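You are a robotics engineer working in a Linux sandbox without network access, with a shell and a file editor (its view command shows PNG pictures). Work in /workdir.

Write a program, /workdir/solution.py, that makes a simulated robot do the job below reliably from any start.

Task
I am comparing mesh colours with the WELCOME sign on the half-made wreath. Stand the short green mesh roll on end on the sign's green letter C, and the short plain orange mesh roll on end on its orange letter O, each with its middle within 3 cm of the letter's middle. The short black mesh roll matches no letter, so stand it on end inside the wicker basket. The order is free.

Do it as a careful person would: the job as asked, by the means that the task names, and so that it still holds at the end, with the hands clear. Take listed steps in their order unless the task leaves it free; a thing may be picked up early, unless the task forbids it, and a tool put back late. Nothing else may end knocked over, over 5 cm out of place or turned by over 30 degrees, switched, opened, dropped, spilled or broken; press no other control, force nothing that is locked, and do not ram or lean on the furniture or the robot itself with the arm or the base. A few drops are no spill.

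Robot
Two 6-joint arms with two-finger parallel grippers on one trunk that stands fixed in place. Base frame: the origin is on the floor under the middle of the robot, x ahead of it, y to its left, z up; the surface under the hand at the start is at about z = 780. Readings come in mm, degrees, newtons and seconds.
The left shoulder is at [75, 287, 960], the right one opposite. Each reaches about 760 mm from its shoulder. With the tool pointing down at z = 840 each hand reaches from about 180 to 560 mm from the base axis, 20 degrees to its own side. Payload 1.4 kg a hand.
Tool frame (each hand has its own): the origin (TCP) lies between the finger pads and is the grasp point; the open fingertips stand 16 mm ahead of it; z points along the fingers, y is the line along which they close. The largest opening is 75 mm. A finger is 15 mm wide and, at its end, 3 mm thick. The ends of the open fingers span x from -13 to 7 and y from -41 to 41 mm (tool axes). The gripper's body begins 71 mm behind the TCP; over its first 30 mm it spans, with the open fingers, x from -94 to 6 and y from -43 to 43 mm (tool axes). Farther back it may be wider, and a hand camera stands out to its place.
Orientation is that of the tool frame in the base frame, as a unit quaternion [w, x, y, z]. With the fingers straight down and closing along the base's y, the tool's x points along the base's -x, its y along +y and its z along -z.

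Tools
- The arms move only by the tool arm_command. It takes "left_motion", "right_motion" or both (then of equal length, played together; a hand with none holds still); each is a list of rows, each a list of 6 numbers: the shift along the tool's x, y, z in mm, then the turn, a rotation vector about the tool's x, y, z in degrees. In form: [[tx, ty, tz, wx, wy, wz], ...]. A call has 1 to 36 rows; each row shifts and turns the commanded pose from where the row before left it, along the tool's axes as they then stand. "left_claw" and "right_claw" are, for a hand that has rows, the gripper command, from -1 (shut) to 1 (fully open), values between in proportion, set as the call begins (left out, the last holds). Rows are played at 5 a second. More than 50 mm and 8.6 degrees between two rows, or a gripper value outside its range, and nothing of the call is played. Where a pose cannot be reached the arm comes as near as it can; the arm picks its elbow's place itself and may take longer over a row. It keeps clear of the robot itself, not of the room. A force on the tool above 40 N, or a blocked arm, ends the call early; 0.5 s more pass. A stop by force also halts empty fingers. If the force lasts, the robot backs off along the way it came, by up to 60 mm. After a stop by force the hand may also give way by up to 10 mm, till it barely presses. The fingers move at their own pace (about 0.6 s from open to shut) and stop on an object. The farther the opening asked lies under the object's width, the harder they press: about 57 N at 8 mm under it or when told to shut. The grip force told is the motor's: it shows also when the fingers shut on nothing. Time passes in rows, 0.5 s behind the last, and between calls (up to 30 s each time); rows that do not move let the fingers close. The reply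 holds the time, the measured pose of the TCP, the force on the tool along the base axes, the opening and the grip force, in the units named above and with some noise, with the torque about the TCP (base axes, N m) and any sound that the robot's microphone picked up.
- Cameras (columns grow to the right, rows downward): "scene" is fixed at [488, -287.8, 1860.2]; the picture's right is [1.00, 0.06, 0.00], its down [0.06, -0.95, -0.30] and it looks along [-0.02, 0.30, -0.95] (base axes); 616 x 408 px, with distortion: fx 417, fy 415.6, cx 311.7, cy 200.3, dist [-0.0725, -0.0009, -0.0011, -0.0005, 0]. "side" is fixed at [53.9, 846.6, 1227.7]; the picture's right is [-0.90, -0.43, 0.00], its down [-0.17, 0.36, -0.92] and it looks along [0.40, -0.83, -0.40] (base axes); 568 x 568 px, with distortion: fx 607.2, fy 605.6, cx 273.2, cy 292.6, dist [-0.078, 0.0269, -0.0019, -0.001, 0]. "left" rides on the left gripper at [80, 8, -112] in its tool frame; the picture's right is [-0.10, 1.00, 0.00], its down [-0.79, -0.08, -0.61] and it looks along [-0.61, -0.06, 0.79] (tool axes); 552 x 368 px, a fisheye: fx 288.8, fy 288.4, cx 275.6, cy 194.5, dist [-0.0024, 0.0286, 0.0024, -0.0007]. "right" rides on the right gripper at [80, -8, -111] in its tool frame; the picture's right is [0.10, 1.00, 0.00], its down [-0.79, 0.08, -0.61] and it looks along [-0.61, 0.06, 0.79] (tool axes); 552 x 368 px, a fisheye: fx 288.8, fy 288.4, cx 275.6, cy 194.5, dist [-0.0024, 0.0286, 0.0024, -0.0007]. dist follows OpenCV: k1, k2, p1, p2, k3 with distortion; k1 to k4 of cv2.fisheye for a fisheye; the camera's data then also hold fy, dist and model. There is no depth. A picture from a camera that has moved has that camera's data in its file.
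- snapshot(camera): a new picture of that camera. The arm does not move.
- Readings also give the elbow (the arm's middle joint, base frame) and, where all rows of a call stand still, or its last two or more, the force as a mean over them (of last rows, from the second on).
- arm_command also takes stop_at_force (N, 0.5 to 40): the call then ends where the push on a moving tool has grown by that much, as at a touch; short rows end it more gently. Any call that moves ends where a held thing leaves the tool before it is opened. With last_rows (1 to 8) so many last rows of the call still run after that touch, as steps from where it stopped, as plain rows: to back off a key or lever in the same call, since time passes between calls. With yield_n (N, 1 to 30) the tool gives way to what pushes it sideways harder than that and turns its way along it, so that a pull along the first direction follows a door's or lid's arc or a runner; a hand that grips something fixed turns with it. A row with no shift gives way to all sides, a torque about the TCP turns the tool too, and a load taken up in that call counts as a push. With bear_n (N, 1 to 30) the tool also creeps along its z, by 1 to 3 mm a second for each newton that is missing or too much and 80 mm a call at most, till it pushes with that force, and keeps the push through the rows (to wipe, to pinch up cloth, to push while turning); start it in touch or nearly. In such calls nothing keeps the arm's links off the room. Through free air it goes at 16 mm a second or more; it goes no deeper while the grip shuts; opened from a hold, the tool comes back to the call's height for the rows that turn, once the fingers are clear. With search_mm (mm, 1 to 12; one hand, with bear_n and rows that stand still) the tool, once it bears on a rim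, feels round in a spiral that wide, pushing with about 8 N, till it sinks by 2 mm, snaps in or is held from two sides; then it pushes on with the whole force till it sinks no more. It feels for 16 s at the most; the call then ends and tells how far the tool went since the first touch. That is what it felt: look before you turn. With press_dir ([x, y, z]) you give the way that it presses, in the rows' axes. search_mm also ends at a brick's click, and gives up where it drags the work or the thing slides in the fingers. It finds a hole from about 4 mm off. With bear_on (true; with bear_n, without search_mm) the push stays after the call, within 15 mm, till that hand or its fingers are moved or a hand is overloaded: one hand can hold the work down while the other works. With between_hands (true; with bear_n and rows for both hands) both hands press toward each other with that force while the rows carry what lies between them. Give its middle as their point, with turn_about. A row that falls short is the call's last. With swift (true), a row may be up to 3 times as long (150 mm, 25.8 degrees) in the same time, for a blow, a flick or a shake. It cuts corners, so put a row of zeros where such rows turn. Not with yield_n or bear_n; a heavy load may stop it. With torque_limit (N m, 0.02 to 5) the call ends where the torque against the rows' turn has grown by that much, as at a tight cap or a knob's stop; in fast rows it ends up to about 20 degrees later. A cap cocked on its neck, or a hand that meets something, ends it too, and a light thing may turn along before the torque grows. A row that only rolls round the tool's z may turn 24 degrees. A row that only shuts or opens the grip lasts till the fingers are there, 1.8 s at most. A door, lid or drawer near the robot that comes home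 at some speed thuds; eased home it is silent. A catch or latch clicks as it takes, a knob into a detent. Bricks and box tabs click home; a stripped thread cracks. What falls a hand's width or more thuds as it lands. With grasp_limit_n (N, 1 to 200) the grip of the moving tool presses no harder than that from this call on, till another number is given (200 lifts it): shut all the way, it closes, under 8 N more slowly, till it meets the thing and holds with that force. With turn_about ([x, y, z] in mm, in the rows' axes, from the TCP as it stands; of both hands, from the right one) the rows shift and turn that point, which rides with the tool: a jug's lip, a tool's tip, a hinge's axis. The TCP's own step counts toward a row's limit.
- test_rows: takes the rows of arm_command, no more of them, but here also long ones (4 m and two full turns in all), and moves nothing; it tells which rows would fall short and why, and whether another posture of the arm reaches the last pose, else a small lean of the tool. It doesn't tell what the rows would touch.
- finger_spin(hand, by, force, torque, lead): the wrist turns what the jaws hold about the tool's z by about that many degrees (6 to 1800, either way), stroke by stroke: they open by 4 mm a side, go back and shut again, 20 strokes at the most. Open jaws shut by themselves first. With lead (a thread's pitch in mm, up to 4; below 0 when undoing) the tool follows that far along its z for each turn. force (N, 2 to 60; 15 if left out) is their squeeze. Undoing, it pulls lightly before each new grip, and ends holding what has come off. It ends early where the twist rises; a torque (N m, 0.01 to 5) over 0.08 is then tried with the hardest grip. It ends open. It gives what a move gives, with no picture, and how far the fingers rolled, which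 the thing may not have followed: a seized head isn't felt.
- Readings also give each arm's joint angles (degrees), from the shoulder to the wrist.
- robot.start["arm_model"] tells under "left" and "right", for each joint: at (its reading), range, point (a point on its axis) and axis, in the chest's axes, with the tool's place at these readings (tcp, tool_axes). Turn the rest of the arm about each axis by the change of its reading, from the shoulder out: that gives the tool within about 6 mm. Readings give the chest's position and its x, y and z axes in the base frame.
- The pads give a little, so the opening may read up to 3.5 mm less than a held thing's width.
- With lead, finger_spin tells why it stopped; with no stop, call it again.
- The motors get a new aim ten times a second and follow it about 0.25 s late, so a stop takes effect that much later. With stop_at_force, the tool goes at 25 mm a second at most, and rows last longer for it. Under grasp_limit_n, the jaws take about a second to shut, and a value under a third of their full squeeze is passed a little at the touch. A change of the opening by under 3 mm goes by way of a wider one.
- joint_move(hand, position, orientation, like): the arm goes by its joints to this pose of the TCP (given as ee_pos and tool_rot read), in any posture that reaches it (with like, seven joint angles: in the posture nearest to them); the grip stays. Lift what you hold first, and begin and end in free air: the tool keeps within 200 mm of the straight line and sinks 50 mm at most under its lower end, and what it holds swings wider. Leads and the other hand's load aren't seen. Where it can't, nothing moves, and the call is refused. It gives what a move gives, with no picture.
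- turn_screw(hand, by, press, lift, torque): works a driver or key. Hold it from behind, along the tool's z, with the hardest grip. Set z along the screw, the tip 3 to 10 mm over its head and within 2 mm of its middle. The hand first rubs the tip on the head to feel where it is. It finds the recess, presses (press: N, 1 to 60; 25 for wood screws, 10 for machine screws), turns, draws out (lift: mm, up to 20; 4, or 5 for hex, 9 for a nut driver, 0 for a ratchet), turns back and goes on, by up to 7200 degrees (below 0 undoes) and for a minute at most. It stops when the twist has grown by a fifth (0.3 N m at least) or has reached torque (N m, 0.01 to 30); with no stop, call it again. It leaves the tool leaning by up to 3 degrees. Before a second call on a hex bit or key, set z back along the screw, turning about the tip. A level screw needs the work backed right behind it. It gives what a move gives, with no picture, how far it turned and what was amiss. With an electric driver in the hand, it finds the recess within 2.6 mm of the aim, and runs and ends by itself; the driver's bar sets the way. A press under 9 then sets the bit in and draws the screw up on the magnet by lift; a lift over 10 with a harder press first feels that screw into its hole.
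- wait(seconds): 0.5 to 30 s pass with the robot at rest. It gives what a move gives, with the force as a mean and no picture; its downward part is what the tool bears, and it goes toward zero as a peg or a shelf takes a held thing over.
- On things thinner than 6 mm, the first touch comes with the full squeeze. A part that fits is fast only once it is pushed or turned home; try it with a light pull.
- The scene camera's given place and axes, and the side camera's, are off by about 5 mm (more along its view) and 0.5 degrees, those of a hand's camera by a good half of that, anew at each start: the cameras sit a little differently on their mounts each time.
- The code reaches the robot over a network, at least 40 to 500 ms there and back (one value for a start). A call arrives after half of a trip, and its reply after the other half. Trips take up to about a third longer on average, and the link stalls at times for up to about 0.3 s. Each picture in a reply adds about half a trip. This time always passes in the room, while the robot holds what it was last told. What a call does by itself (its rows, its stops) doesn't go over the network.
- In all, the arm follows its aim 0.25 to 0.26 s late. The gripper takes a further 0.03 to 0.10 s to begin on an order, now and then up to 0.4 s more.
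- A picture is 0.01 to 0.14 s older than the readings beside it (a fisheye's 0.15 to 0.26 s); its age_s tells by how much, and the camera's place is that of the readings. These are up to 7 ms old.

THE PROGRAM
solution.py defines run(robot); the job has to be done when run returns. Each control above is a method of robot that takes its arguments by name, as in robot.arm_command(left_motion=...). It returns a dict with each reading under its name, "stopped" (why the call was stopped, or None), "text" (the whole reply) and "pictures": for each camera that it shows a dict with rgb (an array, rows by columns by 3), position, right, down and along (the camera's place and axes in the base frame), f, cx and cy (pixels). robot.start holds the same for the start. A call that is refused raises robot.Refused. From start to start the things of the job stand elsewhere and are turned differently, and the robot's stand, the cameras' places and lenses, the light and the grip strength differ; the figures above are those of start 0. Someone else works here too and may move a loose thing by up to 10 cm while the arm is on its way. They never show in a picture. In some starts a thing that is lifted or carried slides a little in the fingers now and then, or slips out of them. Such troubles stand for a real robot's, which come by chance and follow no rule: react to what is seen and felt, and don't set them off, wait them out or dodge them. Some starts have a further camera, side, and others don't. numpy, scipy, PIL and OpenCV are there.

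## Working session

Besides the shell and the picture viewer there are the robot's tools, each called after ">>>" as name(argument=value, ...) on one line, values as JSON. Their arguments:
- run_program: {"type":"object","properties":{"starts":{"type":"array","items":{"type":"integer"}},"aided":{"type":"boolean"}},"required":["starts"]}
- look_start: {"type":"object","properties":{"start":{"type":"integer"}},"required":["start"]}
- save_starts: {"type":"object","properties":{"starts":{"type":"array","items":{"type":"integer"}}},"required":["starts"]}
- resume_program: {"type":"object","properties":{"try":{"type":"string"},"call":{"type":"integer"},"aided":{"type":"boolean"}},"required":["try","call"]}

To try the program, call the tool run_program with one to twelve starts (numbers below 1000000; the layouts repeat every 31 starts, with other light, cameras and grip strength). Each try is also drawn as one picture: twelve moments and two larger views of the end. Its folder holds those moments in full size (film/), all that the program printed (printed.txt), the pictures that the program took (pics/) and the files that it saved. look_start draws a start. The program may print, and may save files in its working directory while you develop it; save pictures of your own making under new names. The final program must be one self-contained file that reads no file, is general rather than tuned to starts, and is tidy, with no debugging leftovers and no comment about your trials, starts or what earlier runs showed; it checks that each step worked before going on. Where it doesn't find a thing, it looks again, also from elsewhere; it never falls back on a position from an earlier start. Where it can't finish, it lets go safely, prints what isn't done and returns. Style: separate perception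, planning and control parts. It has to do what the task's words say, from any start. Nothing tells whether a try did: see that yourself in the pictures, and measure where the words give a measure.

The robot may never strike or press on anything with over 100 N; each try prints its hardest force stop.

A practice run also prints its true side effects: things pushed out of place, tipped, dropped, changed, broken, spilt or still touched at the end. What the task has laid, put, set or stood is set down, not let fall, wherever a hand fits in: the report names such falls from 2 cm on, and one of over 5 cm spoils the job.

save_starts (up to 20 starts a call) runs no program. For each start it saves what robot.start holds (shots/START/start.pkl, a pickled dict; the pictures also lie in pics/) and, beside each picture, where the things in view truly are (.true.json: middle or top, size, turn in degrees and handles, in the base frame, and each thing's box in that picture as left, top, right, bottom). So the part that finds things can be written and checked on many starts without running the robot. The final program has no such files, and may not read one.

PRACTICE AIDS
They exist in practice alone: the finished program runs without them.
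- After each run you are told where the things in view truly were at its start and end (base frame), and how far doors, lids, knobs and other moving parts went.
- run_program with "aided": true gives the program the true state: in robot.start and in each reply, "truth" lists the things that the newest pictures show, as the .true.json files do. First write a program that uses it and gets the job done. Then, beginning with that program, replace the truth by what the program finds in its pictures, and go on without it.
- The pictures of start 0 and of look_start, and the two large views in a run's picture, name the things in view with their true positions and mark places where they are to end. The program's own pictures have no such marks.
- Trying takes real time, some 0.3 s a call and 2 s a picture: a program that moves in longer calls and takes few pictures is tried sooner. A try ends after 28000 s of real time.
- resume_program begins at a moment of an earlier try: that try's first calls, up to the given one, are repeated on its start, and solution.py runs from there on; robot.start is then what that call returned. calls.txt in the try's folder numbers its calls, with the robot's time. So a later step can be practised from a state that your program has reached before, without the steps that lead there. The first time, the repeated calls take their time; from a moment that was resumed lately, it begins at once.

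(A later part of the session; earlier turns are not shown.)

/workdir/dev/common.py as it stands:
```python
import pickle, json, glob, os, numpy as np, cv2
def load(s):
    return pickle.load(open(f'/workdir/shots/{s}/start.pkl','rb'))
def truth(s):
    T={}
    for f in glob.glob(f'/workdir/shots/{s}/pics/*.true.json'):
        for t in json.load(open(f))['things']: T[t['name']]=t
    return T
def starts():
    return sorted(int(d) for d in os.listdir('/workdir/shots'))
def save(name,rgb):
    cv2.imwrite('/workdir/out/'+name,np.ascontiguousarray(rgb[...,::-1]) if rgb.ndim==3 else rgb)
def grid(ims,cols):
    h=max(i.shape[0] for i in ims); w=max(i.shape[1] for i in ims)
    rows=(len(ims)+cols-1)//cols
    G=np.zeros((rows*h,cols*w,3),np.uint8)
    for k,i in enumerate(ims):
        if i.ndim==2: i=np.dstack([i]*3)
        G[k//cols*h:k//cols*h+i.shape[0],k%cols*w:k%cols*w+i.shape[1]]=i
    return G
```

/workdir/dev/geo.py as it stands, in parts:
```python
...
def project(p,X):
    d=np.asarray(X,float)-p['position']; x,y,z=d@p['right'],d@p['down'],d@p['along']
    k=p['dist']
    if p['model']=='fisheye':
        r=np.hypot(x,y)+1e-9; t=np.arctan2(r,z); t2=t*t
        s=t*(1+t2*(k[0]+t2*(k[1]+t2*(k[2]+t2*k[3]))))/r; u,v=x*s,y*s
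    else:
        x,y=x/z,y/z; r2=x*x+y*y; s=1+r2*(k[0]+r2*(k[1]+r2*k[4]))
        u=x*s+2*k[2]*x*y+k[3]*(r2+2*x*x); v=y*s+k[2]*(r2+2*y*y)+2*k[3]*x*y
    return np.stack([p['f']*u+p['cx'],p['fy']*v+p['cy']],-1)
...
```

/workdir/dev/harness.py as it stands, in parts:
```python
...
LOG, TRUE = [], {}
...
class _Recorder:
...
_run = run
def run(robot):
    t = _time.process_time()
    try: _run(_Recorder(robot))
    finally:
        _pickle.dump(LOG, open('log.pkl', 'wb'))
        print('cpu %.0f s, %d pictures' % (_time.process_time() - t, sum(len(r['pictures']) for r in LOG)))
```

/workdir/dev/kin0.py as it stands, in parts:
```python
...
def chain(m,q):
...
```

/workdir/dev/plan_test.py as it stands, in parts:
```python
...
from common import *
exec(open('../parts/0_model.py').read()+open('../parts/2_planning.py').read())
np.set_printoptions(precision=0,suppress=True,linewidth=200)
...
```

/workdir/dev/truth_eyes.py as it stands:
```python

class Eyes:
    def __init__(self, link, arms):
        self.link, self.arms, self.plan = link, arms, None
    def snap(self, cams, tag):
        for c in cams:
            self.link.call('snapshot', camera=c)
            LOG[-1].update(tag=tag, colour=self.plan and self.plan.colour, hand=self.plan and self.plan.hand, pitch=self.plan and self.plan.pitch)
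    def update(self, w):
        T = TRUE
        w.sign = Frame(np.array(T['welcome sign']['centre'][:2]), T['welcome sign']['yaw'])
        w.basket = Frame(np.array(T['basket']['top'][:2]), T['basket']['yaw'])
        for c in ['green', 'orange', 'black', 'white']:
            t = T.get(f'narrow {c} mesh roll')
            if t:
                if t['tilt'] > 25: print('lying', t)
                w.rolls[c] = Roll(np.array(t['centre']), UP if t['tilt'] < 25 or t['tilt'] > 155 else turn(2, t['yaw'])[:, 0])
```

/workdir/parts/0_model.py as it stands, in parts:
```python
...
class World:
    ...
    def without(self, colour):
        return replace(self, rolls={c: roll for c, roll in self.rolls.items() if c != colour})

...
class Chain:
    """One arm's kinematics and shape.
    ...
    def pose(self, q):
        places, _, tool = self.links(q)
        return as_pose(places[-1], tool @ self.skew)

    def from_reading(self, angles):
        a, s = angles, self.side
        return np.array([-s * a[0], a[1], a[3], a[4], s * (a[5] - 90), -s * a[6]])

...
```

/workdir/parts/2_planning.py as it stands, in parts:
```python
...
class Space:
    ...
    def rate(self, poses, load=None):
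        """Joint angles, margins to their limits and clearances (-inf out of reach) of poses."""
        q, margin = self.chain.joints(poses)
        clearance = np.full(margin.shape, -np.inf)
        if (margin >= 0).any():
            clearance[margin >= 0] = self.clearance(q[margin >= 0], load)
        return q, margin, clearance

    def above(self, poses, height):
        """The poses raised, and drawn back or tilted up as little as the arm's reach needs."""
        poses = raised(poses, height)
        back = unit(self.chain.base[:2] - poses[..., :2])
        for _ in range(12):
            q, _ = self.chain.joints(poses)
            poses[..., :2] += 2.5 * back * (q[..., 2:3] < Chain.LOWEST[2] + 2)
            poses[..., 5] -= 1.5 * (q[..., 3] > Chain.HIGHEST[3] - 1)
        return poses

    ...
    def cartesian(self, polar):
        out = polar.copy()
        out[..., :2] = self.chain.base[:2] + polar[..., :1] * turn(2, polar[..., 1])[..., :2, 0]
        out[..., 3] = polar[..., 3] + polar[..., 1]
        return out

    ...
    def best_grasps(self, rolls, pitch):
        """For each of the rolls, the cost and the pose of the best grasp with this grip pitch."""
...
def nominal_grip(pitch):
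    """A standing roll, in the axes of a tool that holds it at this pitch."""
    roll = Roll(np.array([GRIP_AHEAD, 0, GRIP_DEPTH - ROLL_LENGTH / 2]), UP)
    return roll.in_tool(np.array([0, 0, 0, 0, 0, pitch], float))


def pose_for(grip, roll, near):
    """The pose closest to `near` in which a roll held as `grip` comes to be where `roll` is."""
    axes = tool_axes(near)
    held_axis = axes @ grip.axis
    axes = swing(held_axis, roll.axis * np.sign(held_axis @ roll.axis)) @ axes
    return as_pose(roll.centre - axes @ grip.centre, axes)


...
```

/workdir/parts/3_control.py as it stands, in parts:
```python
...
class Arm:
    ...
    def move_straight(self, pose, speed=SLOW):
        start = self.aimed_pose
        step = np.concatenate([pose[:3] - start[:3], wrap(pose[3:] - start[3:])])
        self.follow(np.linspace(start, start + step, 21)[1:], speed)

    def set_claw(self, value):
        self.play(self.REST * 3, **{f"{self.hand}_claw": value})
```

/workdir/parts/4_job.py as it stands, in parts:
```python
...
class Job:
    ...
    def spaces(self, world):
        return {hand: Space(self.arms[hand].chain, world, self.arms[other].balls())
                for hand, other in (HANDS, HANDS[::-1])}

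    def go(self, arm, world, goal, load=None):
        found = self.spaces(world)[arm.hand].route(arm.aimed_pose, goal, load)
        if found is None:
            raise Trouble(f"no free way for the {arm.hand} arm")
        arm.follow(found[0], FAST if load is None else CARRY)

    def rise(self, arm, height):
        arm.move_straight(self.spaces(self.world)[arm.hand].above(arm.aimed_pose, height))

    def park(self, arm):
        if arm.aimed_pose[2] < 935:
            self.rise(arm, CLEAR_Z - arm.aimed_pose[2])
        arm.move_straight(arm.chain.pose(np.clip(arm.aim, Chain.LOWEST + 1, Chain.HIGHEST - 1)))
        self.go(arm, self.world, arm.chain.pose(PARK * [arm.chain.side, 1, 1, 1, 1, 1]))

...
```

>>> run_program(starts=[1,4,9], aided=true)

```text
start 1: the program ran to its end; ended at 123 s after 76 calls; force stops 0; side effects: none; picture: runs/005_start1/film.png
truly, at the start (base frame, mm): narrow black mesh roll middle [547.0, -23.0, 850.0], turned 54.0 degrees; basket top [433.0, 166.0, 788.0], turned -16.0 degrees; narrow green mesh roll middle [422.0, -114.0, 850.0], turned 13.0 degrees; welcome sign middle [813.0, -178.0, 801.0], turned -84.0 degrees; narrow orange mesh roll middle [344.0, -177.0, 850.0], turned 104.0 degrees; sign face top [824.0, -299.0, 803.0], turned -85.0 degrees; curl basket middle [433.0, 166.0, 825.0], turned -16.0 degrees; narrow white mesh roll middle [435.0, -496.0, 850.0], turned -90.0 degrees
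truly, at the end (base frame, mm): narrow black mesh roll middle [547.0, -23.0, 850.0], turned 54.0 degrees; basket top [433.0, 166.0, 788.0], turned -16.0 degrees; narrow green mesh roll middle [422.0, -114.0, 850.0], turned 13.0 degrees; welcome sign middle [813.0, -178.0, 801.0], turned -84.0 degrees; narrow orange mesh roll middle [344.0, -177.0, 850.0], turned 104.0 degrees; sign face top [824.0, -299.0, 803.0], turned -85.0 degrees; narrow white mesh roll middle [435.0, -496.0, 850.0], turned -90.0 degrees
Transfer(cost=np.float64(2.65856348627688), colour='black', hand='left', pitch=55, pick=array([545.4, -21.8, 888. , -36. ,   0. ,  55. ]), place=array([431.1, 166.6, 896. , -18. ,   0. ,  55. ]), spot=Roll(centre=array([433., 166., 858.]), axis=array([0., 0., 1.])))
TROUBLE no free way for the left arm
Transfer(cost=np.float64(2.65856348627688), colour='black', hand='left', pitch=55, pick=array([545.4, -21.8, 888. , -36. ,   0. ,  55. ]), place=array([431.1, 166.6, 896. , -18. ,   0. ,  55. ]), spot=Roll(centre=array([433., 166., 858.]), axis=array([0., 0., 1.])))
TROUBLE no free way for the left arm
Transfer(cost=np.float64(2.65856348627688), colour='black', hand='left', pitch=55, pick=array([545.4, -21.8, 888. , -36. ,   0. ,  55. ]), place=array([431.1, 166.6, 896. , -18. ,   0. ,  55. ]), spot=Roll(centre=array([433., 166., 858.]), axis=array([0., 0., 1.])))
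TROUBLE no free way for the left arm
Transfer(cost=np.float64(2.65856348627688), colour='black', hand='left', pitch=55, pick=array([545.4, -21.8, 888. , -36. ,   0. ,  55. ]), place=array([431.1, 166.6, 896. , -18. ,   0. ,  55. ]), spot=Roll(centre=array([433., 166., 858.]), axis=array([0., 0., 1.])))
TROUBLE no free way for the left arm
Transfer(cost=np.float64(2.65856348627688), colour='black', hand='left', pitch=55, pick=array([545.4, -21.8, 888. , -36. ,   0. ,  55. ]), place=array([431.1, 166.6, 896. , -18. ,   0. ,  55. ]), spot=Roll(centre=array([433., 166., 858.]), axis=array([0., 0., 1.])))
TROUBLE no free way for the left arm
Transfer(cost=np.float64(2.65856348627688), colour='black', hand='left', pitch=55, pick=array([545.4, -21.8, 888. , -36. ,   0. ,  55. ]), place=array([431.1, 166.6, 896. , -18. ,   0. ,  55. ]), spot=Roll(centre=array([433., 166., 858.]), axis=array([0., 0., 1.])))
TROUBLE no free way for the left arm
Transfer(cost=np.float64(2.65856348627688), colour='black', hand='left', pitch=55, pick=array([545.4, -21.8, 888. , -36. ,   0. ,  55. ]), place=array([431.1, 166.6, 896. , -18. ,   0. ,  55. ]), spot=Roll(centre=array([433., 166., 858.]), axis=array([0., 0., 1.])))
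TROUBLE no free way for the left arm
Transfer(cost=np.float64(2.65856348627688), colour='black', hand='left', pitch=55, pick=array([545.4, -21.8, 888. , -36. ,   0. ,  55. ]), place=array([431.1, 166.6, 896. , -18. ,   0. ,  55. ]), spot=Roll(centre=array([433., 166., 858.]), axis=array([0., 0., 1.])))
TROUBLE no free way for the left arm
left to do ['green', 'orange', 'black']
cpu 36 s, 30 pictures

start 4: the program ran to its end; ended at 364 s after 223 calls; force stops 0; side effects: narrow roll tipped; narrow roll tipped; picture: runs/005_start4/film.png
truly, at the start (base frame, mm): narrow black mesh roll middle [441.0, 186.0, 850.0], turned 52.0 degrees; basket top [422.0, 364.0, 789.0], turned 7.0 degrees; narrow green mesh roll middle [413.0, 1.0, 850.0], turned 27.0 degrees; welcome sign middle [763.0, 72.0, 801.0], turned -84.0 degrees; narrow orange mesh roll middle [323.0, -183.0, 850.0], turned -93.0 degrees; sign face top [774.0, -49.0, 803.0], turned -85.0 degrees; curl basket middle [422.0, 364.0, 826.0], turned 7.0 degrees; narrow white mesh roll middle [324.0, -300.0, 850.0], turned -90.0 degrees
truly, at the end (base frame, mm): narrow black mesh roll middle [422.0, 363.0, 859.0], turned 82.0 degrees; narrow green mesh roll middle [441.0, 6.0, 808.0], turned 109.0 degrees; welcome sign middle [763.0, 72.0, 801.0], turned -84.0 degrees; narrow orange mesh roll middle [360.0, -165.0, 808.0], turned -64.0 degrees; sign face top [774.0, -49.0, 803.0], turned -85.0 degrees; tied mesh curl middle [808.0, 155.0, 814.0], its own corners [[821.0, 144.0, 810.0], [820.0, 185.0, 813.0], [804.0, 180.0, 812.0], [793.0, 127.0, 810.0]], 100% lying open; wreath middle [832.0, 87.0, 793.0], turned -90.0 degrees; tied mesh curl middle [818.0, 190.0,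 840.0], its own corners [[812.0, 147.0, 825.0], [837.0, 228.0, 834.0], [831.0, 228.0, 832.0], [795.0, 154.0, 826.0]], 56% lying open; tied mesh curl middle [857.0, 163.0, 813.0], its own corners [[880.0, 136.0, 795.0], [864.0, 202.0, 809.0], [850.0, 202.0, 810.0], [838.0, 134.0, 808.0]], 81% lying open; tied mesh curl middle [863.0, 193.0, 858.0], its own corners [[871.0, 153.0, 856.0], [866.0, 233.0, 859.0], [859.0, 233.0, 842.0], [857.0, 153.0, 839.0]], 60% lying open; tied mesh curl middle [815.0, 220.0, 871.0], its own corners [[781.0, 208.0, 878.0], [821.0, 259.0, 853.0], [839.0, 246.0, 862.0], [803.0, 195.0, 887.0]], 32% lying open; glitter ribbon middle [965.0, 85.0, 798.0], its own corners [[1026.0, 80.0, 801.0], [945.0, 80.0, 783.0], [948.0, 77.0, 798.0], [1032.0, 66.0, 801.0]], 92% lying open; tied mesh curl middle [800.0, 244.0, 832.0], its own corners [[797.0, 271.0, 834.0], [831.0, 261.0, 832.0], [822.0, 235.0, 828.0], [771.0, 215.0, 819.0]], 100% lying open; tied mesh curl middle [910.0, 172.0, 807.0], its own corners [[922.0, 138.0, 792.0], [911.0, 205.0, 811.0], [900.0, 206.0, 809.0], [906.0, 141.0, 791.0]], 66% lying open; tied mesh curl middle [902.0, 217.0, 863.0], its own corners [[950.0, 209.0, 867.0], [879.0, 247.0, 863.0], [874.0, 232.0, 837.0], [909.0, 168.0, 850.0]], 81% lying open; tied mesh curl middle [937.0, 190.0, 841.0], its own corners [[966.0, 176.0, 833.0], [929.0, 224.0, 831.0], [919.0, 214.0, 832.0], [936.0, 162.0, 836.0]], 70% lying open
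 845.0]}
lying {'name': 'narrow orange mesh roll', 'centre': [360.0, -165.0, 808.0], 'size': [55.0, 55.0, 140.0], 'yaw': -64.0, 'tilt': 90, 'foot_top_z': [771.0, 845.0]}
lags [ 0.4 -4.4 -0.4  0.  -0.1 -0.4 -1.6 -1.2 -3.3  1.  -0.3 -0.9]
lying {'name': 'narrow green mesh roll', 'centre': [441.0, 6.0, 808.0], 'size': [55.0, 55.0, 140.0], 'yaw': 109.0, 'tilt': 90, 'foot_top_z': [771.0, 845.0]}
lying {'name': 'narrow orange mesh roll', 'centre': [360.0, -165.0, 808.0], 'size': [55.0, 55.0, 140.0], 'yaw': -64.0, 'tilt': 90, 'foot_top_z': [771.0, 845.0]}
lying {'name': 'narrow green mesh roll', 'centre': [441.0, 6.0, 808.0], 'size': [55.0, 55.0, 140.0], 'yaw': 109.0, 'tilt': 90, 'foot_top_z': [771.0, 845.0]}
lying {'name': 'narrow orange mesh roll', 'centre': [360.0, -165.0, 808.0], 'size': [55.0, 55.0, 140.0], 'yaw': -64.0, 'tilt': 90, 'foot_top_z': [771.0, 845.0]}
Transfer(cost=np.float64(17.694290123958965), colour='orange', hand='right', pitch=10, pick=array([ 343.4, -130.8,  810. ,  116. ,    2. ,  100. ]), place=array([759.6,  -6.4, 912. ,  24. ,   0. ,  10. ]), spot=Roll(centre=array([761.4,  -5.6, 874. ]), axis=array([0., 0., 1.])))
lying {'name': 'narrow green mesh roll', 'centre': [441.0, 6.0, 808.0], 'size': [55.0, 55.0, 140.0], 'yaw': 109.0, 'tilt': 90, 'foot_top_z': [771.0, 845.0]}
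lying {'name': 'narrow orange mesh roll', 'centre': [360.0, -165.0, 808.0], 'size': [55.0, 55.0, 140.0], 'yaw': -64.0, 'tilt': 90, 'foot_top_z': [771.0, 845.0]}
lying {'name': 'narrow green mesh roll', 'centre': [441.0, 6.0, 808.0], 'size': [55.0, 55.0, 140.0], 'yaw': 109.0, 'tilt': 90, 'foot_top_z': [771.0, 845.0]}
lying {'name': 'narrow orange mesh roll', 'centre': [360.0, -165.0, 808.0], 'size': [55.0, 55.0, 140.0], 'yaw': -64.0, 'tilt': 90, 'foot_top_z': [771.0, 845.0]}
lying {'name': 'narrow green mesh roll', 'centre': [441.0, 6.0, 808.0], 'size': [55.0, 55.0, 140.0], 'yaw': 109.0, 'tilt': 90, 'foot_top_z': [771.0, 845.0]}
lying {'name': 'narrow orange mesh roll', 'centre': [360.0, -165.0, 808.0], 'size': [55.0, 55.0, 140.0], 'yaw': -64.0, 'tilt': 90, 'foot_top_z': [771.0, 845.0]}
lags [-4.5 -0.1  4.3]
lying {'name': 'narrow green mesh roll', 'centre': [441.0, 6.0, 808.0], 'size': [55.0, 55.0, 140.0], 'yaw': 109.0, 'tilt': 90, 'foot_top_z': [771.0, 845.0]}
lying {'name': 'narrow orange mesh roll', 'centre': [360.0, -165.0, 808.0], 'size': [55.0, 55.0, 140.0], 'yaw': -64.0, 'tilt': 90, 'foot_top_z': [771.0, 845.0]}
left to do ['green', 'orange']
cpu 44 s, 78 pictures

start 9: the program ran to its end; ended at 115 s after 86 calls; force stops 0; side effects: none; picture: runs/005_start9/film.png
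truly, at the start (base frame, mm): narrow black mesh roll middle [490.0, 173.0, 850.0], turned -26.0 degrees; basket top [692.0, 298.0, 788.0], turned -102.0 degrees; narrow green mesh roll middle [489.0, -84.0, 851.0], turned -57.0 degrees; welcome sign middle [802.0, -135.0, 801.0], turned -129.0 degrees; narrow orange mesh roll middle [359.0, 32.0, 850.0], turned -49.0 degrees; sign face top [725.0, -229.0, 803.0], turned -130.0 degrees; narrow white mesh roll middle [194.0, -209.0, 850.0], turned -135.0 degrees; small bowl middle [269.0, -523.0, 801.0], turned -135.0 degrees; plywood plaque middle [481.0, -509.0, 783.0], turned -131.0 degrees; bead jar lid middle [290.0, -651.0, 859.0], turned -135.0 degrees; bead jar middle [290.0, -651.0, 821.0], turned -135.0 degrees; paint dish middle [407.0, -633.0, 793.0], turned -135.0 degrees; sponge middle [170.0, -651.0, 796.0]
truly, at the end (base frame, mm): narrow black mesh roll middle [697.0, 299.0, 858.0], turned -7.0 degrees; basket top [692.0, 298.0, 788.0], turned -102.0 degrees; narrow green mesh roll middle [803.0, -133.0, 873.0], turned -77.0 degrees; welcome sign middle [802.0, -135.0, 801.0], turned -129.0 degrees; narrow orange mesh roll middle [766.0, -200.0, 873.0], turned -72.0 degrees; sign face top [725.0, -229.0, 803.0], turned -130.0 degrees; small bowl middle [269.0, -523.0, 801.0], turned -135.0 degrees; narrow white mesh roll middle [194.0, -209.0, 850.0], turned -135.0 degrees; bead jar lid middle [290.0, -651.0, 859.0], turned -135.0 degrees; bead jar middle [290.0, -651.0, 821.0], turned -135.0 degrees; sponge middle [170.0, -651.0, 796.0]; paint dish middle [407.0, -633.0, 793.0], turned -135.0 degrees; plywood plaque middle [481.0, -509.0, 783.0], turned -131.0 degrees; brush water jar middle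 [255.0, -764.0, 822.0], turned -135.0 degrees
Transfer(cost=np.float64(3.0430684343136596), colour='black', hand='left', pitch=45, pick=array([488.1, 173.6, 888. , -18. ,   0. ,  45. ]), place=array([690., 298., 896.,  -0.,   0.,  45.]), spot=Roll(centre=array([692., 298., 858.]), axis=array([0., 0., 1.])))
lags [0.1 0.7 4.2 6.9]
Transfer(cost=np.float64(6.464216733791843), colour='green', hand='right', pitch=10, pick=array([487.2, -84.8, 889. ,  24. ,   0. ,  10. ]), place=array([ 800.2, -125.2,  912. ,   12. ,    0. ,   10. ]), spot=Roll(centre=array([ 802.1, -124.8,  874. ]), axis=array([0., 0., 1.])))
lags [ 6.1 -1.7  1.1  5. ]
Transfer(cost=np.float64(2.6124570800001776), colour='orange', hand='right', pitch=15, pick=array([357.7,  30.5, 888. ,  48. ,   0. ,  15. ]), place=array([ 753.7, -197.5,  912. ,   36. ,    0. ,   15. ]), spot=Roll(centre=array([ 755.4, -196.3,  874. ]), axis=array([0., 0., 1.])))
lags [ 2.4  2.6 -0.   0.5  5.4  8.8]
left to do []
cpu 11 s, 34 pictures
```

```bash
cd /workdir/dev; cat > trace.py <<'E'
import sys
from common import *
exec(open('../parts/0_model.py').read())
np.set_printoptions(precision=0,suppress=True,linewidth=200)
L=pickle.load(open(f'../runs/{sys.argv[1]}/log.pkl','rb'))
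a,b=int(sys.argv[2]),int(sys.argv[3]);col=sys.argv[4]
for i,r in list(enumerate(L))[a:b]:
    if r['call']=='snapshot': print(i,'snap',r['args']['camera'],r.get('tag',''));continue
    h=r.get('hand') or r['args'].get('hand')
    if not h: continue
    c=Chain(h);p=c.pose(c.from_reading(r[h+'_joint angles']));t=r['true'].get(f'narrow {col} mesh roll',{})
    print(i,r['time_s'],h[0],p,'e',(p-c.pose(r['aim']))[:3] if 'aim' in r else '','w',r[h+'_gripper_width'],np.array(t.get('centre')),t.get('tilt'),r['stopped'] or '',[l for l in r['text'].split('\n') if not l.startswith(('left_','right_','chest','time','left joints','right joints'))] or '')
E
python3 trace.py 005_start4 0 62 green | grep -v snap; grep TROUBLE ../runs/005_start4/printed.txt
```

```text
1 0.8 l [ 317.  235. 1003.    0.   -1.   89.] e  w 75.1 [413.   1. 850.] 0  
2 1.7 l [ 317.  236. 1003.    0.   -0.   90.] e [-0.  1.  0.] w 75.1 [413.   1. 850.] 0  
3 4.6 l [ 215.  429. 1086.   40.   -0.   56.] e [-0. -1.  2.] w 75.1 [413.   1. 850.] 0  
4 5.5 r [ 259.  -90. 1023.    0.   -0.   90.] e  w 75.1 [413.   1. 850.] 0  
5 6.3 r [ 266.  -84. 1023.    0.    1.   88.] e [-0. -1.  0.] w 75.1 [413.   1. 850.] 0  
6 9.6 r [ 215. -430. 1085.  -40.   -0.   57.] e [-1.  1.  1.] w 75.1 [413.   1. 850.] 0  
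10 17.1 l [ 438.  186. 1038.  -18.   -0.   65.] e [-2. -0.  0.] w 75.1 [413.   1. 850.] 0  
12 19.5 l [439. 186. 952. -18.  -0.  64.] e [ 0. -1.  2.] w 75.1 [413.   1. 850.] 0  
14 22.2 l [438. 185. 889. -18.  -0.  65.] e [-1. -1.  1.] w 75.1 [413.   1. 850.] 0  
16 23.9 l [438. 185. 889. -18.  -0.  65.] e [-1. -2.  1.] w 54.5 [413.   1. 850.] 0  
17 25.8 l [437. 186. 918. -18.  -0.  65.] e [-2. -1. -2.] w 54.5 [413.   1. 850.] 0  
20 30.1 l [ 421.  364. 1009.   12.    0.   65.] e [ 1.  1. -1.] w 54.5 [413.   1. 850.] 0  
23 33.6 l [419. 365. 903.  12.   0.  65.] e [-1.  1. -1.] w 54.5 [413.   1. 850.] 0  
24 34.5 l [419. 365. 900.  12.   0.  65.] e [-1.  2. -0.] w 54.5 [413.   1. 850.] 0  
25 35.3 l [420. 365. 898.  12.   0.  65.] e [-0.  2.  2.] w 54.5 [413.   1. 850.] 0  
26 36.2 l [420. 365. 897.  12.   0.  65.] e [-1.  2.  5.] w 54.5 [413.   1. 850.] 0  
27 37.1 l [420. 365. 897.  12.   0.  65.] e [0. 2. 9.] w 54.5 [413.   1. 850.] 0  
28 38.6 l [418. 365. 890.  12.   0.  65.] e [-2.  1.  2.] w 74.5 [413.   1. 850.] 0  
29 41.1 l [419. 364. 958.  12.   0.  65.] e [-1.  1. -0.] w 74.5 [413.   1. 850.] 0  
31 42.2 l [419. 364. 958.  12.   0.  65.] e [-1.  1. -0.] w 74.5 [413.   1. 850.] 0  
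32 44.9 l [ 214.  429. 1086.   39.   -0.   57.] e [-2. -2.  2.] w 74.5 [413.   1. 850.] 0  
33 45.7 r [ 214. -430. 1085.  -40.   -0.   56.] e [-2.  1.  0.] w 75.1 [413.   1. 850.] 0  
34 46.6 r [ 213. -430. 1085.  -40.   -0.   56.] e [-2.  1.  0.] w 75.1 [413.   1. 850.] 0  
36 53.7 l [ 411.    4. 1039.  -42.   -0.   15.] e [-1.  2.  1.] w 74.5 [413.   1. 850.] 0  
38 56.1 l [412.  -0. 957. -42.  -0.  14.] e [ 1. -3.  7.] w 74.5 [413.   1. 850.] 0  
40 58.8 l [424. -18. 953. -43.  -1.   2.] e [ 12. -20.  65.] w 74.5 [421. -10. 854.] 11  
42 60.7 l [424. -19. 957. -44.  -0.   1.] e [ 13. -21.  69.] w 0.0 [434.   4. 855.] 16  
43 62.6 l [419. -12. 959. -43.  -0.   7.] e [  7. -14.  39.] w 0.0 [430.   8. 854.] 14  
46 67.8 l [758.  84. 945.   0.  -0.  15.] e [-2.  1.  1.] w 0.0 [441.   6. 808.] 90  
49 70.2 l [757.  84. 913.   0.   0.  16.] e [-2.  1. -7.] w 0.0 [441.   6. 808.] 90  
50 71.0 l [759.  84. 916.   0.  -0.  15.] e [-1.  1. -0.] w 0.0 [441.   6. 808.] 90  
51 72.7 l [759.  84. 914.   0.  -0.  15.] e [-1.  1. -2.] w 75.1 [441.   6. 808.] 90  
52 75.2 l [752.  85. 997.   0.  -1.  14.] e [-0. -0. 11.] w 75.1 [441.   6. 808.] 90  
54 76.3 l [752.  85. 997.   0.  -1.  14.] e [-0. -0. 11.] w 75.1 [441.   6. 808.] 90  
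55 81.2 l [ 215.  430. 1089.   40.    0.   56.] e [-1. -1.  4.] w 75.1 [441.   6. 808.] 90  
56 82.1 r [ 213. -430. 1084.  -40.   -0.   57.] e [-2.  1. -0.] w 75.1 [441.   6. 808.] 90  
57 83.0 r [ 214. -430. 1085.  -40.   -0.   56.] e [-2.  1.  0.] w 75.1 [441.   6. 808.] 90  
59 93.3 l [ 324. -181. 1039.  -60.    0.   10.] e [2. 1. 1.] w 75.1 [441.   6. 808.] 90  
61 95.7 l [ 322. -185.  963.  -60.    0.    8.] e [ 0. -3. 13.] w 75.1 [441.   6. 808.] 90  
```

```bash
cd /workdir/dev; cat > show.py <<'E'
import sys
from geo import *
L=pickle.load(open(f'../runs/{sys.argv[1]}/log.pkl','rb'))
ims=[]
for i in map(int,sys.argv[2:]):
    r=L[i]
    for c,p in r['pictures'].items():
        im=p['rgb'].copy()
        for n,t in r['true'].items():
            if 'narrow' in n and t['tilt']<20:
                a=np.linspace(0,6.3,24)
                for dz in(-70,70):
                    X=np.array(t['centre'])+np.stack([27.5*np.cos(a),27.5*np.sin(a),0*a+dz],-1)
                    if ((X-p['position'])@p['along']>0).all():
                        for u in project(p,X): cv2.circle(im,(int(u[0]),int(u[1])),0,(0,255,255),1)
        if c in('left','right'): im=im[::-1,::-1].copy()
        cv2.putText(im,f"{i} {c} {r.get('tag','')}",(5,20),0,0.6,(255,255,0),2);ims.append(im)
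save('a.png',grid(ims,3))
E
python3 show.py 005_start4 13 15 39 41 62 37
```

```text
(no output)
```

View /workdir/out/a.png

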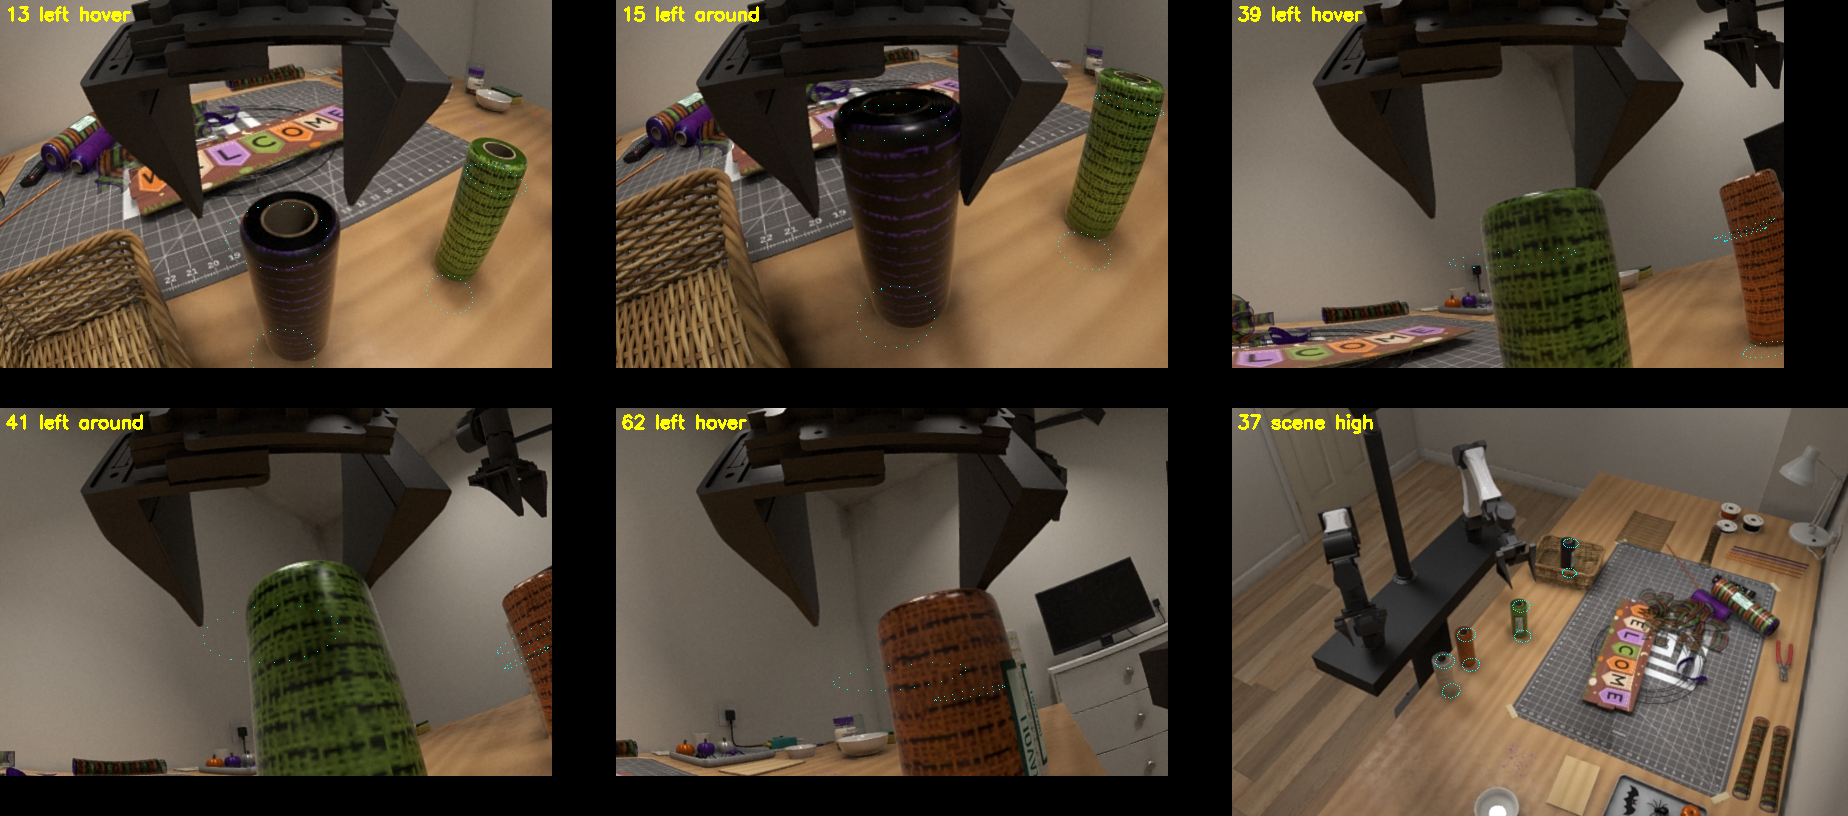

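```bash
cd /workdir/dev; cat > stats.py <<'E'
from geo import *
rng=np.random.default_rng(0)
D={}
for s in starts():
    S=load(s);T=truth(s)
    for cam in ['scene','side']:
        p=S['pictures'][cam];im=cv2.GaussianBlur(p['rgb'].astype(np.float32),(0,0),0.8)
        def add(k,X):
            u=project(p,X).round().astype(int);ok=(u>=0).all(1)&(u[:,0]<im.shape[1])&(u[:,1]<im.shape[0])
            D.setdefault(k,[]).append(im[u[ok,1],u[ok,0]])
        for c in ['green','orange','black','white']:
            t=T.get(f'narrow {c} mesh roll')
            if t: add(c,np.array(t['centre'])+rng.uniform(-1,1,(40,3))*[12,12,50])
        add('basket',np.array(T['basket']['top'])+[0,0,40]+rng.uniform(-1,1,(40,3))*[60,60,20])
        t=T['welcome sign'];a=np.radians(t['yaw']);u=np.array([np.cos(a),np.sin(a),0]);v=np.cross([0,0,1],u);o=np.array(t['centre'])
        add('wood',o+[0,0,-21]+rng.uniform(-100,500,(40,1))*u+rng.uniform(-480,-330,(40,1))*v)
        add('mat',o+[0,0,-21]+rng.uniform(-200,250,(40,1))*u+rng.uniform(-200,-130,(40,1))*v)
cols=dict(wood=(255,200,100),mat=(128,128,128),basket=(150,75,0),green=(0,255,0),orange=(255,0,0),black=(200,0,255),white=(0,255,255))
A=np.zeros((700,700,3),np.uint8);B=A.copy()
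for k,c in cols.items():
    x=np.log(np.vstack(D[k])+8);a=x[:,0]-x[:,1];b=x[:,1]-x[:,2];l=x.max(1)
    for i in range(len(a)):
        cv2.circle(A,(int(250+400*a[i]),int(560-350*b[i])),0,c);cv2.circle(B,(int((l[i]-2.2)*200),int(560-250*(a[i]+b[i]))),0,c)
for t in np.arange(-.6,2.3,.2):
    cv2.putText(A,'%.1f'%t,(int(240+400*t),690),0,.4,(255,255,255));cv2.putText(A,'%.1f'%t,(0,int(564-350*t)),0,.4,(255,255,255));cv2.putText(B,'%.1f'%t,(0,int(564-250*t)),0,.4,(255,255,255))
for t in [5,10,20,30,40,60,80,120,160,240]: cv2.putText(B,str(t),(int((np.log(t+8)-2.2)*200)-8,690),0,.4,(255,255,255))
save('a.png',np.hstack([A,B]))
E
python3 stats.py
```

```text
(no output)
```

View /workdir/out/a.png

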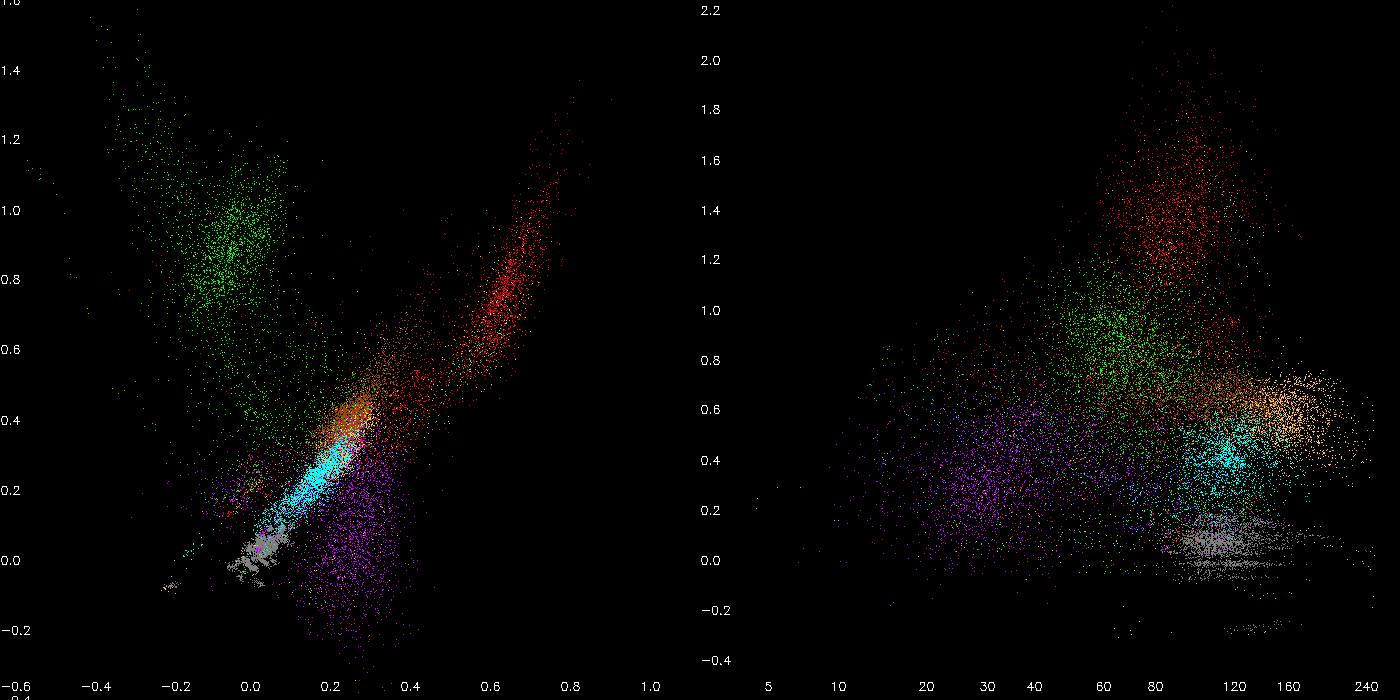

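```bash
cd /workdir; python3 - <<'E'
s=open('dev/harness.py').read()
s=s.replace("""    try: _run(_Recorder(robot))
    finally:
""","""    import contextlib, io
    out = io.StringIO()
    try:
        with contextlib.redirect_stdout(out): _run(_Recorder(robot))
    finally:
        open('out.txt', 'w').write(out.getvalue()); print(out.getvalue().strip().split('\\n')[-1][:150])
""")
open('dev/harness.py','w').write(s)
s=open('parts/2_planning.py').read()
s=s.replace("for _ in range(12):\n            q, _","for _ in range(8 + int(height) // 6):\n            q, _")
open('parts/2_planning.py','w').write(s)
E
cat > dev/exp3.py <<'E'

def run(robot):
    J=Job(robot);J.eyes.update(J.world);w=J.world
    rng=np.random.default_rng(1)
    for a in J.arms.values(): J.park(a)
    for h,arm in J.arms.items():
        J.eyes.snap(['scene'],'survey');J.eyes.update(w)
        C=[(J.spaces(w.without(c))[h].best_grasps([w.rolls[c]],p),c,p) for c in w.rolls for p in (55,65,80)]
        (cost,pick),c,p=min(C,key=lambda x:x[0][0][0]-x[2]/10+3*(x[1]!='white'));pick=pick[0]
        if not np.isfinite(cost[0]): continue
        S=J.spaces(w.without(c))[h];grip=nominal_grip(p)
        try:
            J.go(arm,w,S.above(pick,80));J.eyes.update(w)
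            pick=pose_for(grip,w.rolls[c],pick);arm.move_straight(S.above(pick,80))
            arm.move_straight(pick);arm.set_claw(-1)
            J.rise(arm,40)
            n=0
            while n<36:
                pol=np.array([rng.uniform(350,750),arm.chain.side*rng.uniform(-50,25),rng.uniform(1080,1160),rng.uniform(-65,65),rng.uniform(-15,15),rng.uniform(0,60)])
                g=S.cartesian(pol)
                if S.rate(g[None],grip)[2][0]<45: continue
                J.go(arm,w.without(c),g,grip);n+=1
                LOG[-1].update(tag='cal',colour=c)
            J.go(arm,w.without(c),S.above(pick,40),grip);arm.move_straight(pick)
        except Trouble as t: print('TROUBLE',t)
        arm.set_claw(1);J.rise(arm,70);J.park(arm)
E
cat parts/0_model.py dev/truth_eyes.py parts/2_planning.py parts/3_control.py parts/4_job.py dev/exp3.py dev/harness.py > solution.py
```

```text
(no output)
```

>>> run_program(starts=[4,6,7,8,12], aided=true)

```text
start 4: the program ran to its end; ended at 332 s after 102 calls; force stops 0; side effects: none; picture: runs/006_start4/film.png
truly, at the start (base frame, mm): narrow black mesh roll middle [441.0, 186.0, 850.0], turned 52.0 degrees; basket top [422.0, 364.0, 789.0], turned 7.0 degrees; narrow green mesh roll middle [413.0, 1.0, 850.0], turned 27.0 degrees; welcome sign middle [763.0, 72.0, 801.0], turned -84.0 degrees; narrow orange mesh roll middle [323.0, -183.0, 850.0], turned -93.0 degrees; sign face top [774.0, -49.0, 803.0], turned -85.0 degrees; curl basket middle [422.0, 364.0, 826.0], turned 7.0 degrees; narrow white mesh roll middle [324.0, -300.0, 850.0], turned -90.0 degrees
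truly, at the end (base frame, mm): narrow black mesh roll middle [443.0, 191.0, 850.0], turned 52.0 degrees; basket top [422.0, 364.0, 789.0], turned 7.0 degrees; narrow green mesh roll middle [413.0, 1.0, 850.0], turned 27.0 degrees; welcome sign middle [763.0, 72.0, 801.0], turned -84.0 degrees; narrow orange mesh roll middle [323.0, -183.0, 850.0], turned -93.0 degrees; sign face top [774.0, -49.0, 803.0], turned -85.0 degrees; narrow white mesh roll middle [324.0, -300.0, 850.0], turned -90.0 degrees; curl basket middle [422.0, 364.0, 826.0], turned 7.0 degrees

cpu 2 s, 6 pictures

start 6: the program ran to its end; ended at 337 s after 103 calls; force stops 0; side effects: none; picture: runs/006_start6/film.png
truly, at the start (base frame, mm): narrow black mesh roll middle [466.0, -73.0, 850.0], turned 14.0 degrees; basket top [392.0, 172.0, 788.0], turned 150.0 degrees; narrow green mesh roll middle [320.0, -145.0, 850.0], turned 179.0 degrees; welcome sign middle [763.0, -28.0, 801.0], turned -84.0 degrees; narrow orange mesh roll middle [439.0, -339.0, 850.0], turned 145.0 degrees; sign face top [774.0, -149.0, 803.0], turned -85.0 degrees; curl basket middle [392.0, 172.0, 825.0], turned 150.0 degrees; narrow white mesh roll middle [385.0, -505.0, 850.0], turned -90.0 degrees
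truly, at the end (base frame, mm): narrow black mesh roll middle [466.0, -73.0, 850.0], turned 14.0 degrees; basket top [392.0, 172.0, 788.0], turned 150.0 degrees; narrow green mesh roll middle [326.0, -141.0, 850.0], turned 180.0 degrees; welcome sign middle [763.0, -28.0, 801.0], turned -84.0 degrees; narrow orange mesh roll middle [439.0, -339.0, 850.0], turned 145.0 degrees; sign face top [774.0, -149.0, 803.0], turned -85.0 degrees; narrow white mesh roll middle [389.0, -497.0, 850.0], turned -90.0 degrees; curl basket middle [392.0, 172.0, 825.0], turned 150.0 degrees

cpu 2 s, 6 pictures

start 7: the program ran to its end; ended at 331 s after 102 calls; force stops 0; side effects: none; picture: runs/006_start7/film.png
truly, at the start (base frame, mm): narrow black mesh roll middle [458.0, 41.0, 850.0], turned -169.0 degrees; basket top [376.0, 377.0, 788.0], turned -66.0 degrees; narrow green mesh roll middle [359.0, -10.0, 850.0], turned -47.0 degrees; welcome sign middle [763.0, 22.0, 801.0], turned -84.0 degrees; narrow orange mesh roll middle [354.0, -225.0, 850.0], turned 91.0 degrees; sign face top [774.0, -99.0, 803.0], turned -85.0 degrees; curl basket middle [376.0, 377.0, 825.0], turned -66.0 degrees; narrow white mesh roll middle [385.0, -407.0, 850.0], turned -90.0 degrees
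truly, at the end (base frame, mm): narrow black mesh roll middle [457.0, 34.0, 850.0], turned -169.0 degrees; basket top [376.0, 377.0, 788.0], turned -66.0 degrees; narrow green mesh roll middle [359.0, -10.0, 850.0], turned -47.0 degrees; welcome sign middle [763.0, 22.0, 801.0], turned -84.0 degrees; narrow orange mesh roll middle [354.0, -225.0, 850.0], turned 91.0 degrees; sign face top [774.0, -99.0, 803.0], turned -85.0 degrees; narrow white mesh roll middle [386.0, -404.0, 850.0], turned -90.0 degrees; curl basket middle [376.0, 377.0, 825.0], turned -66.0 degrees

cpu 1 s, 6 pictures

start 8: the program ran to its end; ended at 334 s after 103 calls; force stops 0; side effects: none; picture: runs/006_start8/film.png
truly, at the start (base frame, mm): narrow black mesh roll middle [495.0, -29.0, 850.0], turned -59.0 degrees; basket top [376.0, 251.0, 788.0], turned 61.0 degrees; narrow green mesh roll middle [334.0, -33.0, 850.0], turned -70.0 degrees; welcome sign middle [763.0, -28.0, 801.0], turned -84.0 degrees; narrow orange mesh roll middle [446.0, -255.0, 850.0], turned -89.0 degrees; sign face top [774.0, -149.0, 803.0], turned -85.0 degrees; curl basket middle [376.0, 251.0, 825.0], turned 61.0 degrees; narrow white mesh roll middle [385.0, -451.0, 850.0], turned -90.0 degrees
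truly, at the end (base frame, mm): narrow black mesh roll middle [495.0, -29.0, 850.0], turned -59.0 degrees; basket top [376.0, 251.0, 788.0], turned 61.0 degrees; narrow green mesh roll middle [336.0, -36.0, 850.0], turned -70.0 degrees; welcome sign middle [763.0, -28.0, 801.0], turned -84.0 degrees; narrow orange mesh roll middle [446.0, -255.0, 850.0], turned -89.0 degrees; sign face top [774.0, -149.0, 803.0], turned -85.0 degrees; narrow white mesh roll middle [385.0, -449.0, 850.0], turned -90.0 degrees; curl basket middle [376.0, 251.0, 825.0], turned 61.0 degrees

cpu 2 s, 6 pictures

start 12: the program ran to its end; ended at 322 s after 102 calls; force stops 0; side effects: none; picture: runs/006_start12/film.png
truly, at the start (base frame, mm): narrow black mesh roll middle [349.0, 121.0, 850.0], turned -174.0 degrees; basket top [425.0, 341.0, 788.0], turned 75.0 degrees; narrow green mesh roll middle [419.0, -78.0, 850.0], turned 19.0 degrees; welcome sign middle [763.0, 72.0, 801.0], turned -84.0 degrees; narrow orange mesh roll middle [455.0, -248.0, 850.0], turned -88.0 degrees; sign face top [774.0, -49.0, 803.0], turned -85.0 degrees; curl basket middle [425.0, 341.0, 825.0], turned 75.0 degrees; narrow white mesh roll middle [385.0, -359.0, 850.0], turned -90.0 degrees
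truly, at the end (base frame, mm): narrow black mesh roll middle [350.0, 123.0, 850.0], turned -174.0 degrees; basket top [425.0, 341.0, 788.0], turned 75.0 degrees; narrow green mesh roll middle [419.0, -78.0, 850.0], turned 19.0 degrees; welcome sign middle [763.0, 72.0, 801.0], turned -84.0 degrees; narrow orange mesh roll middle [455.0, -248.0, 850.0], turned -88.0 degrees; sign face top [774.0, -49.0, 803.0], turned -85.0 degrees; narrow white mesh roll middle [385.0, -356.0, 850.0], turned -90.0 degrees; curl basket middle [425.0, 341.0, 825.0], turned 75.0 degrees

cpu 2 s, 6 pictures
```

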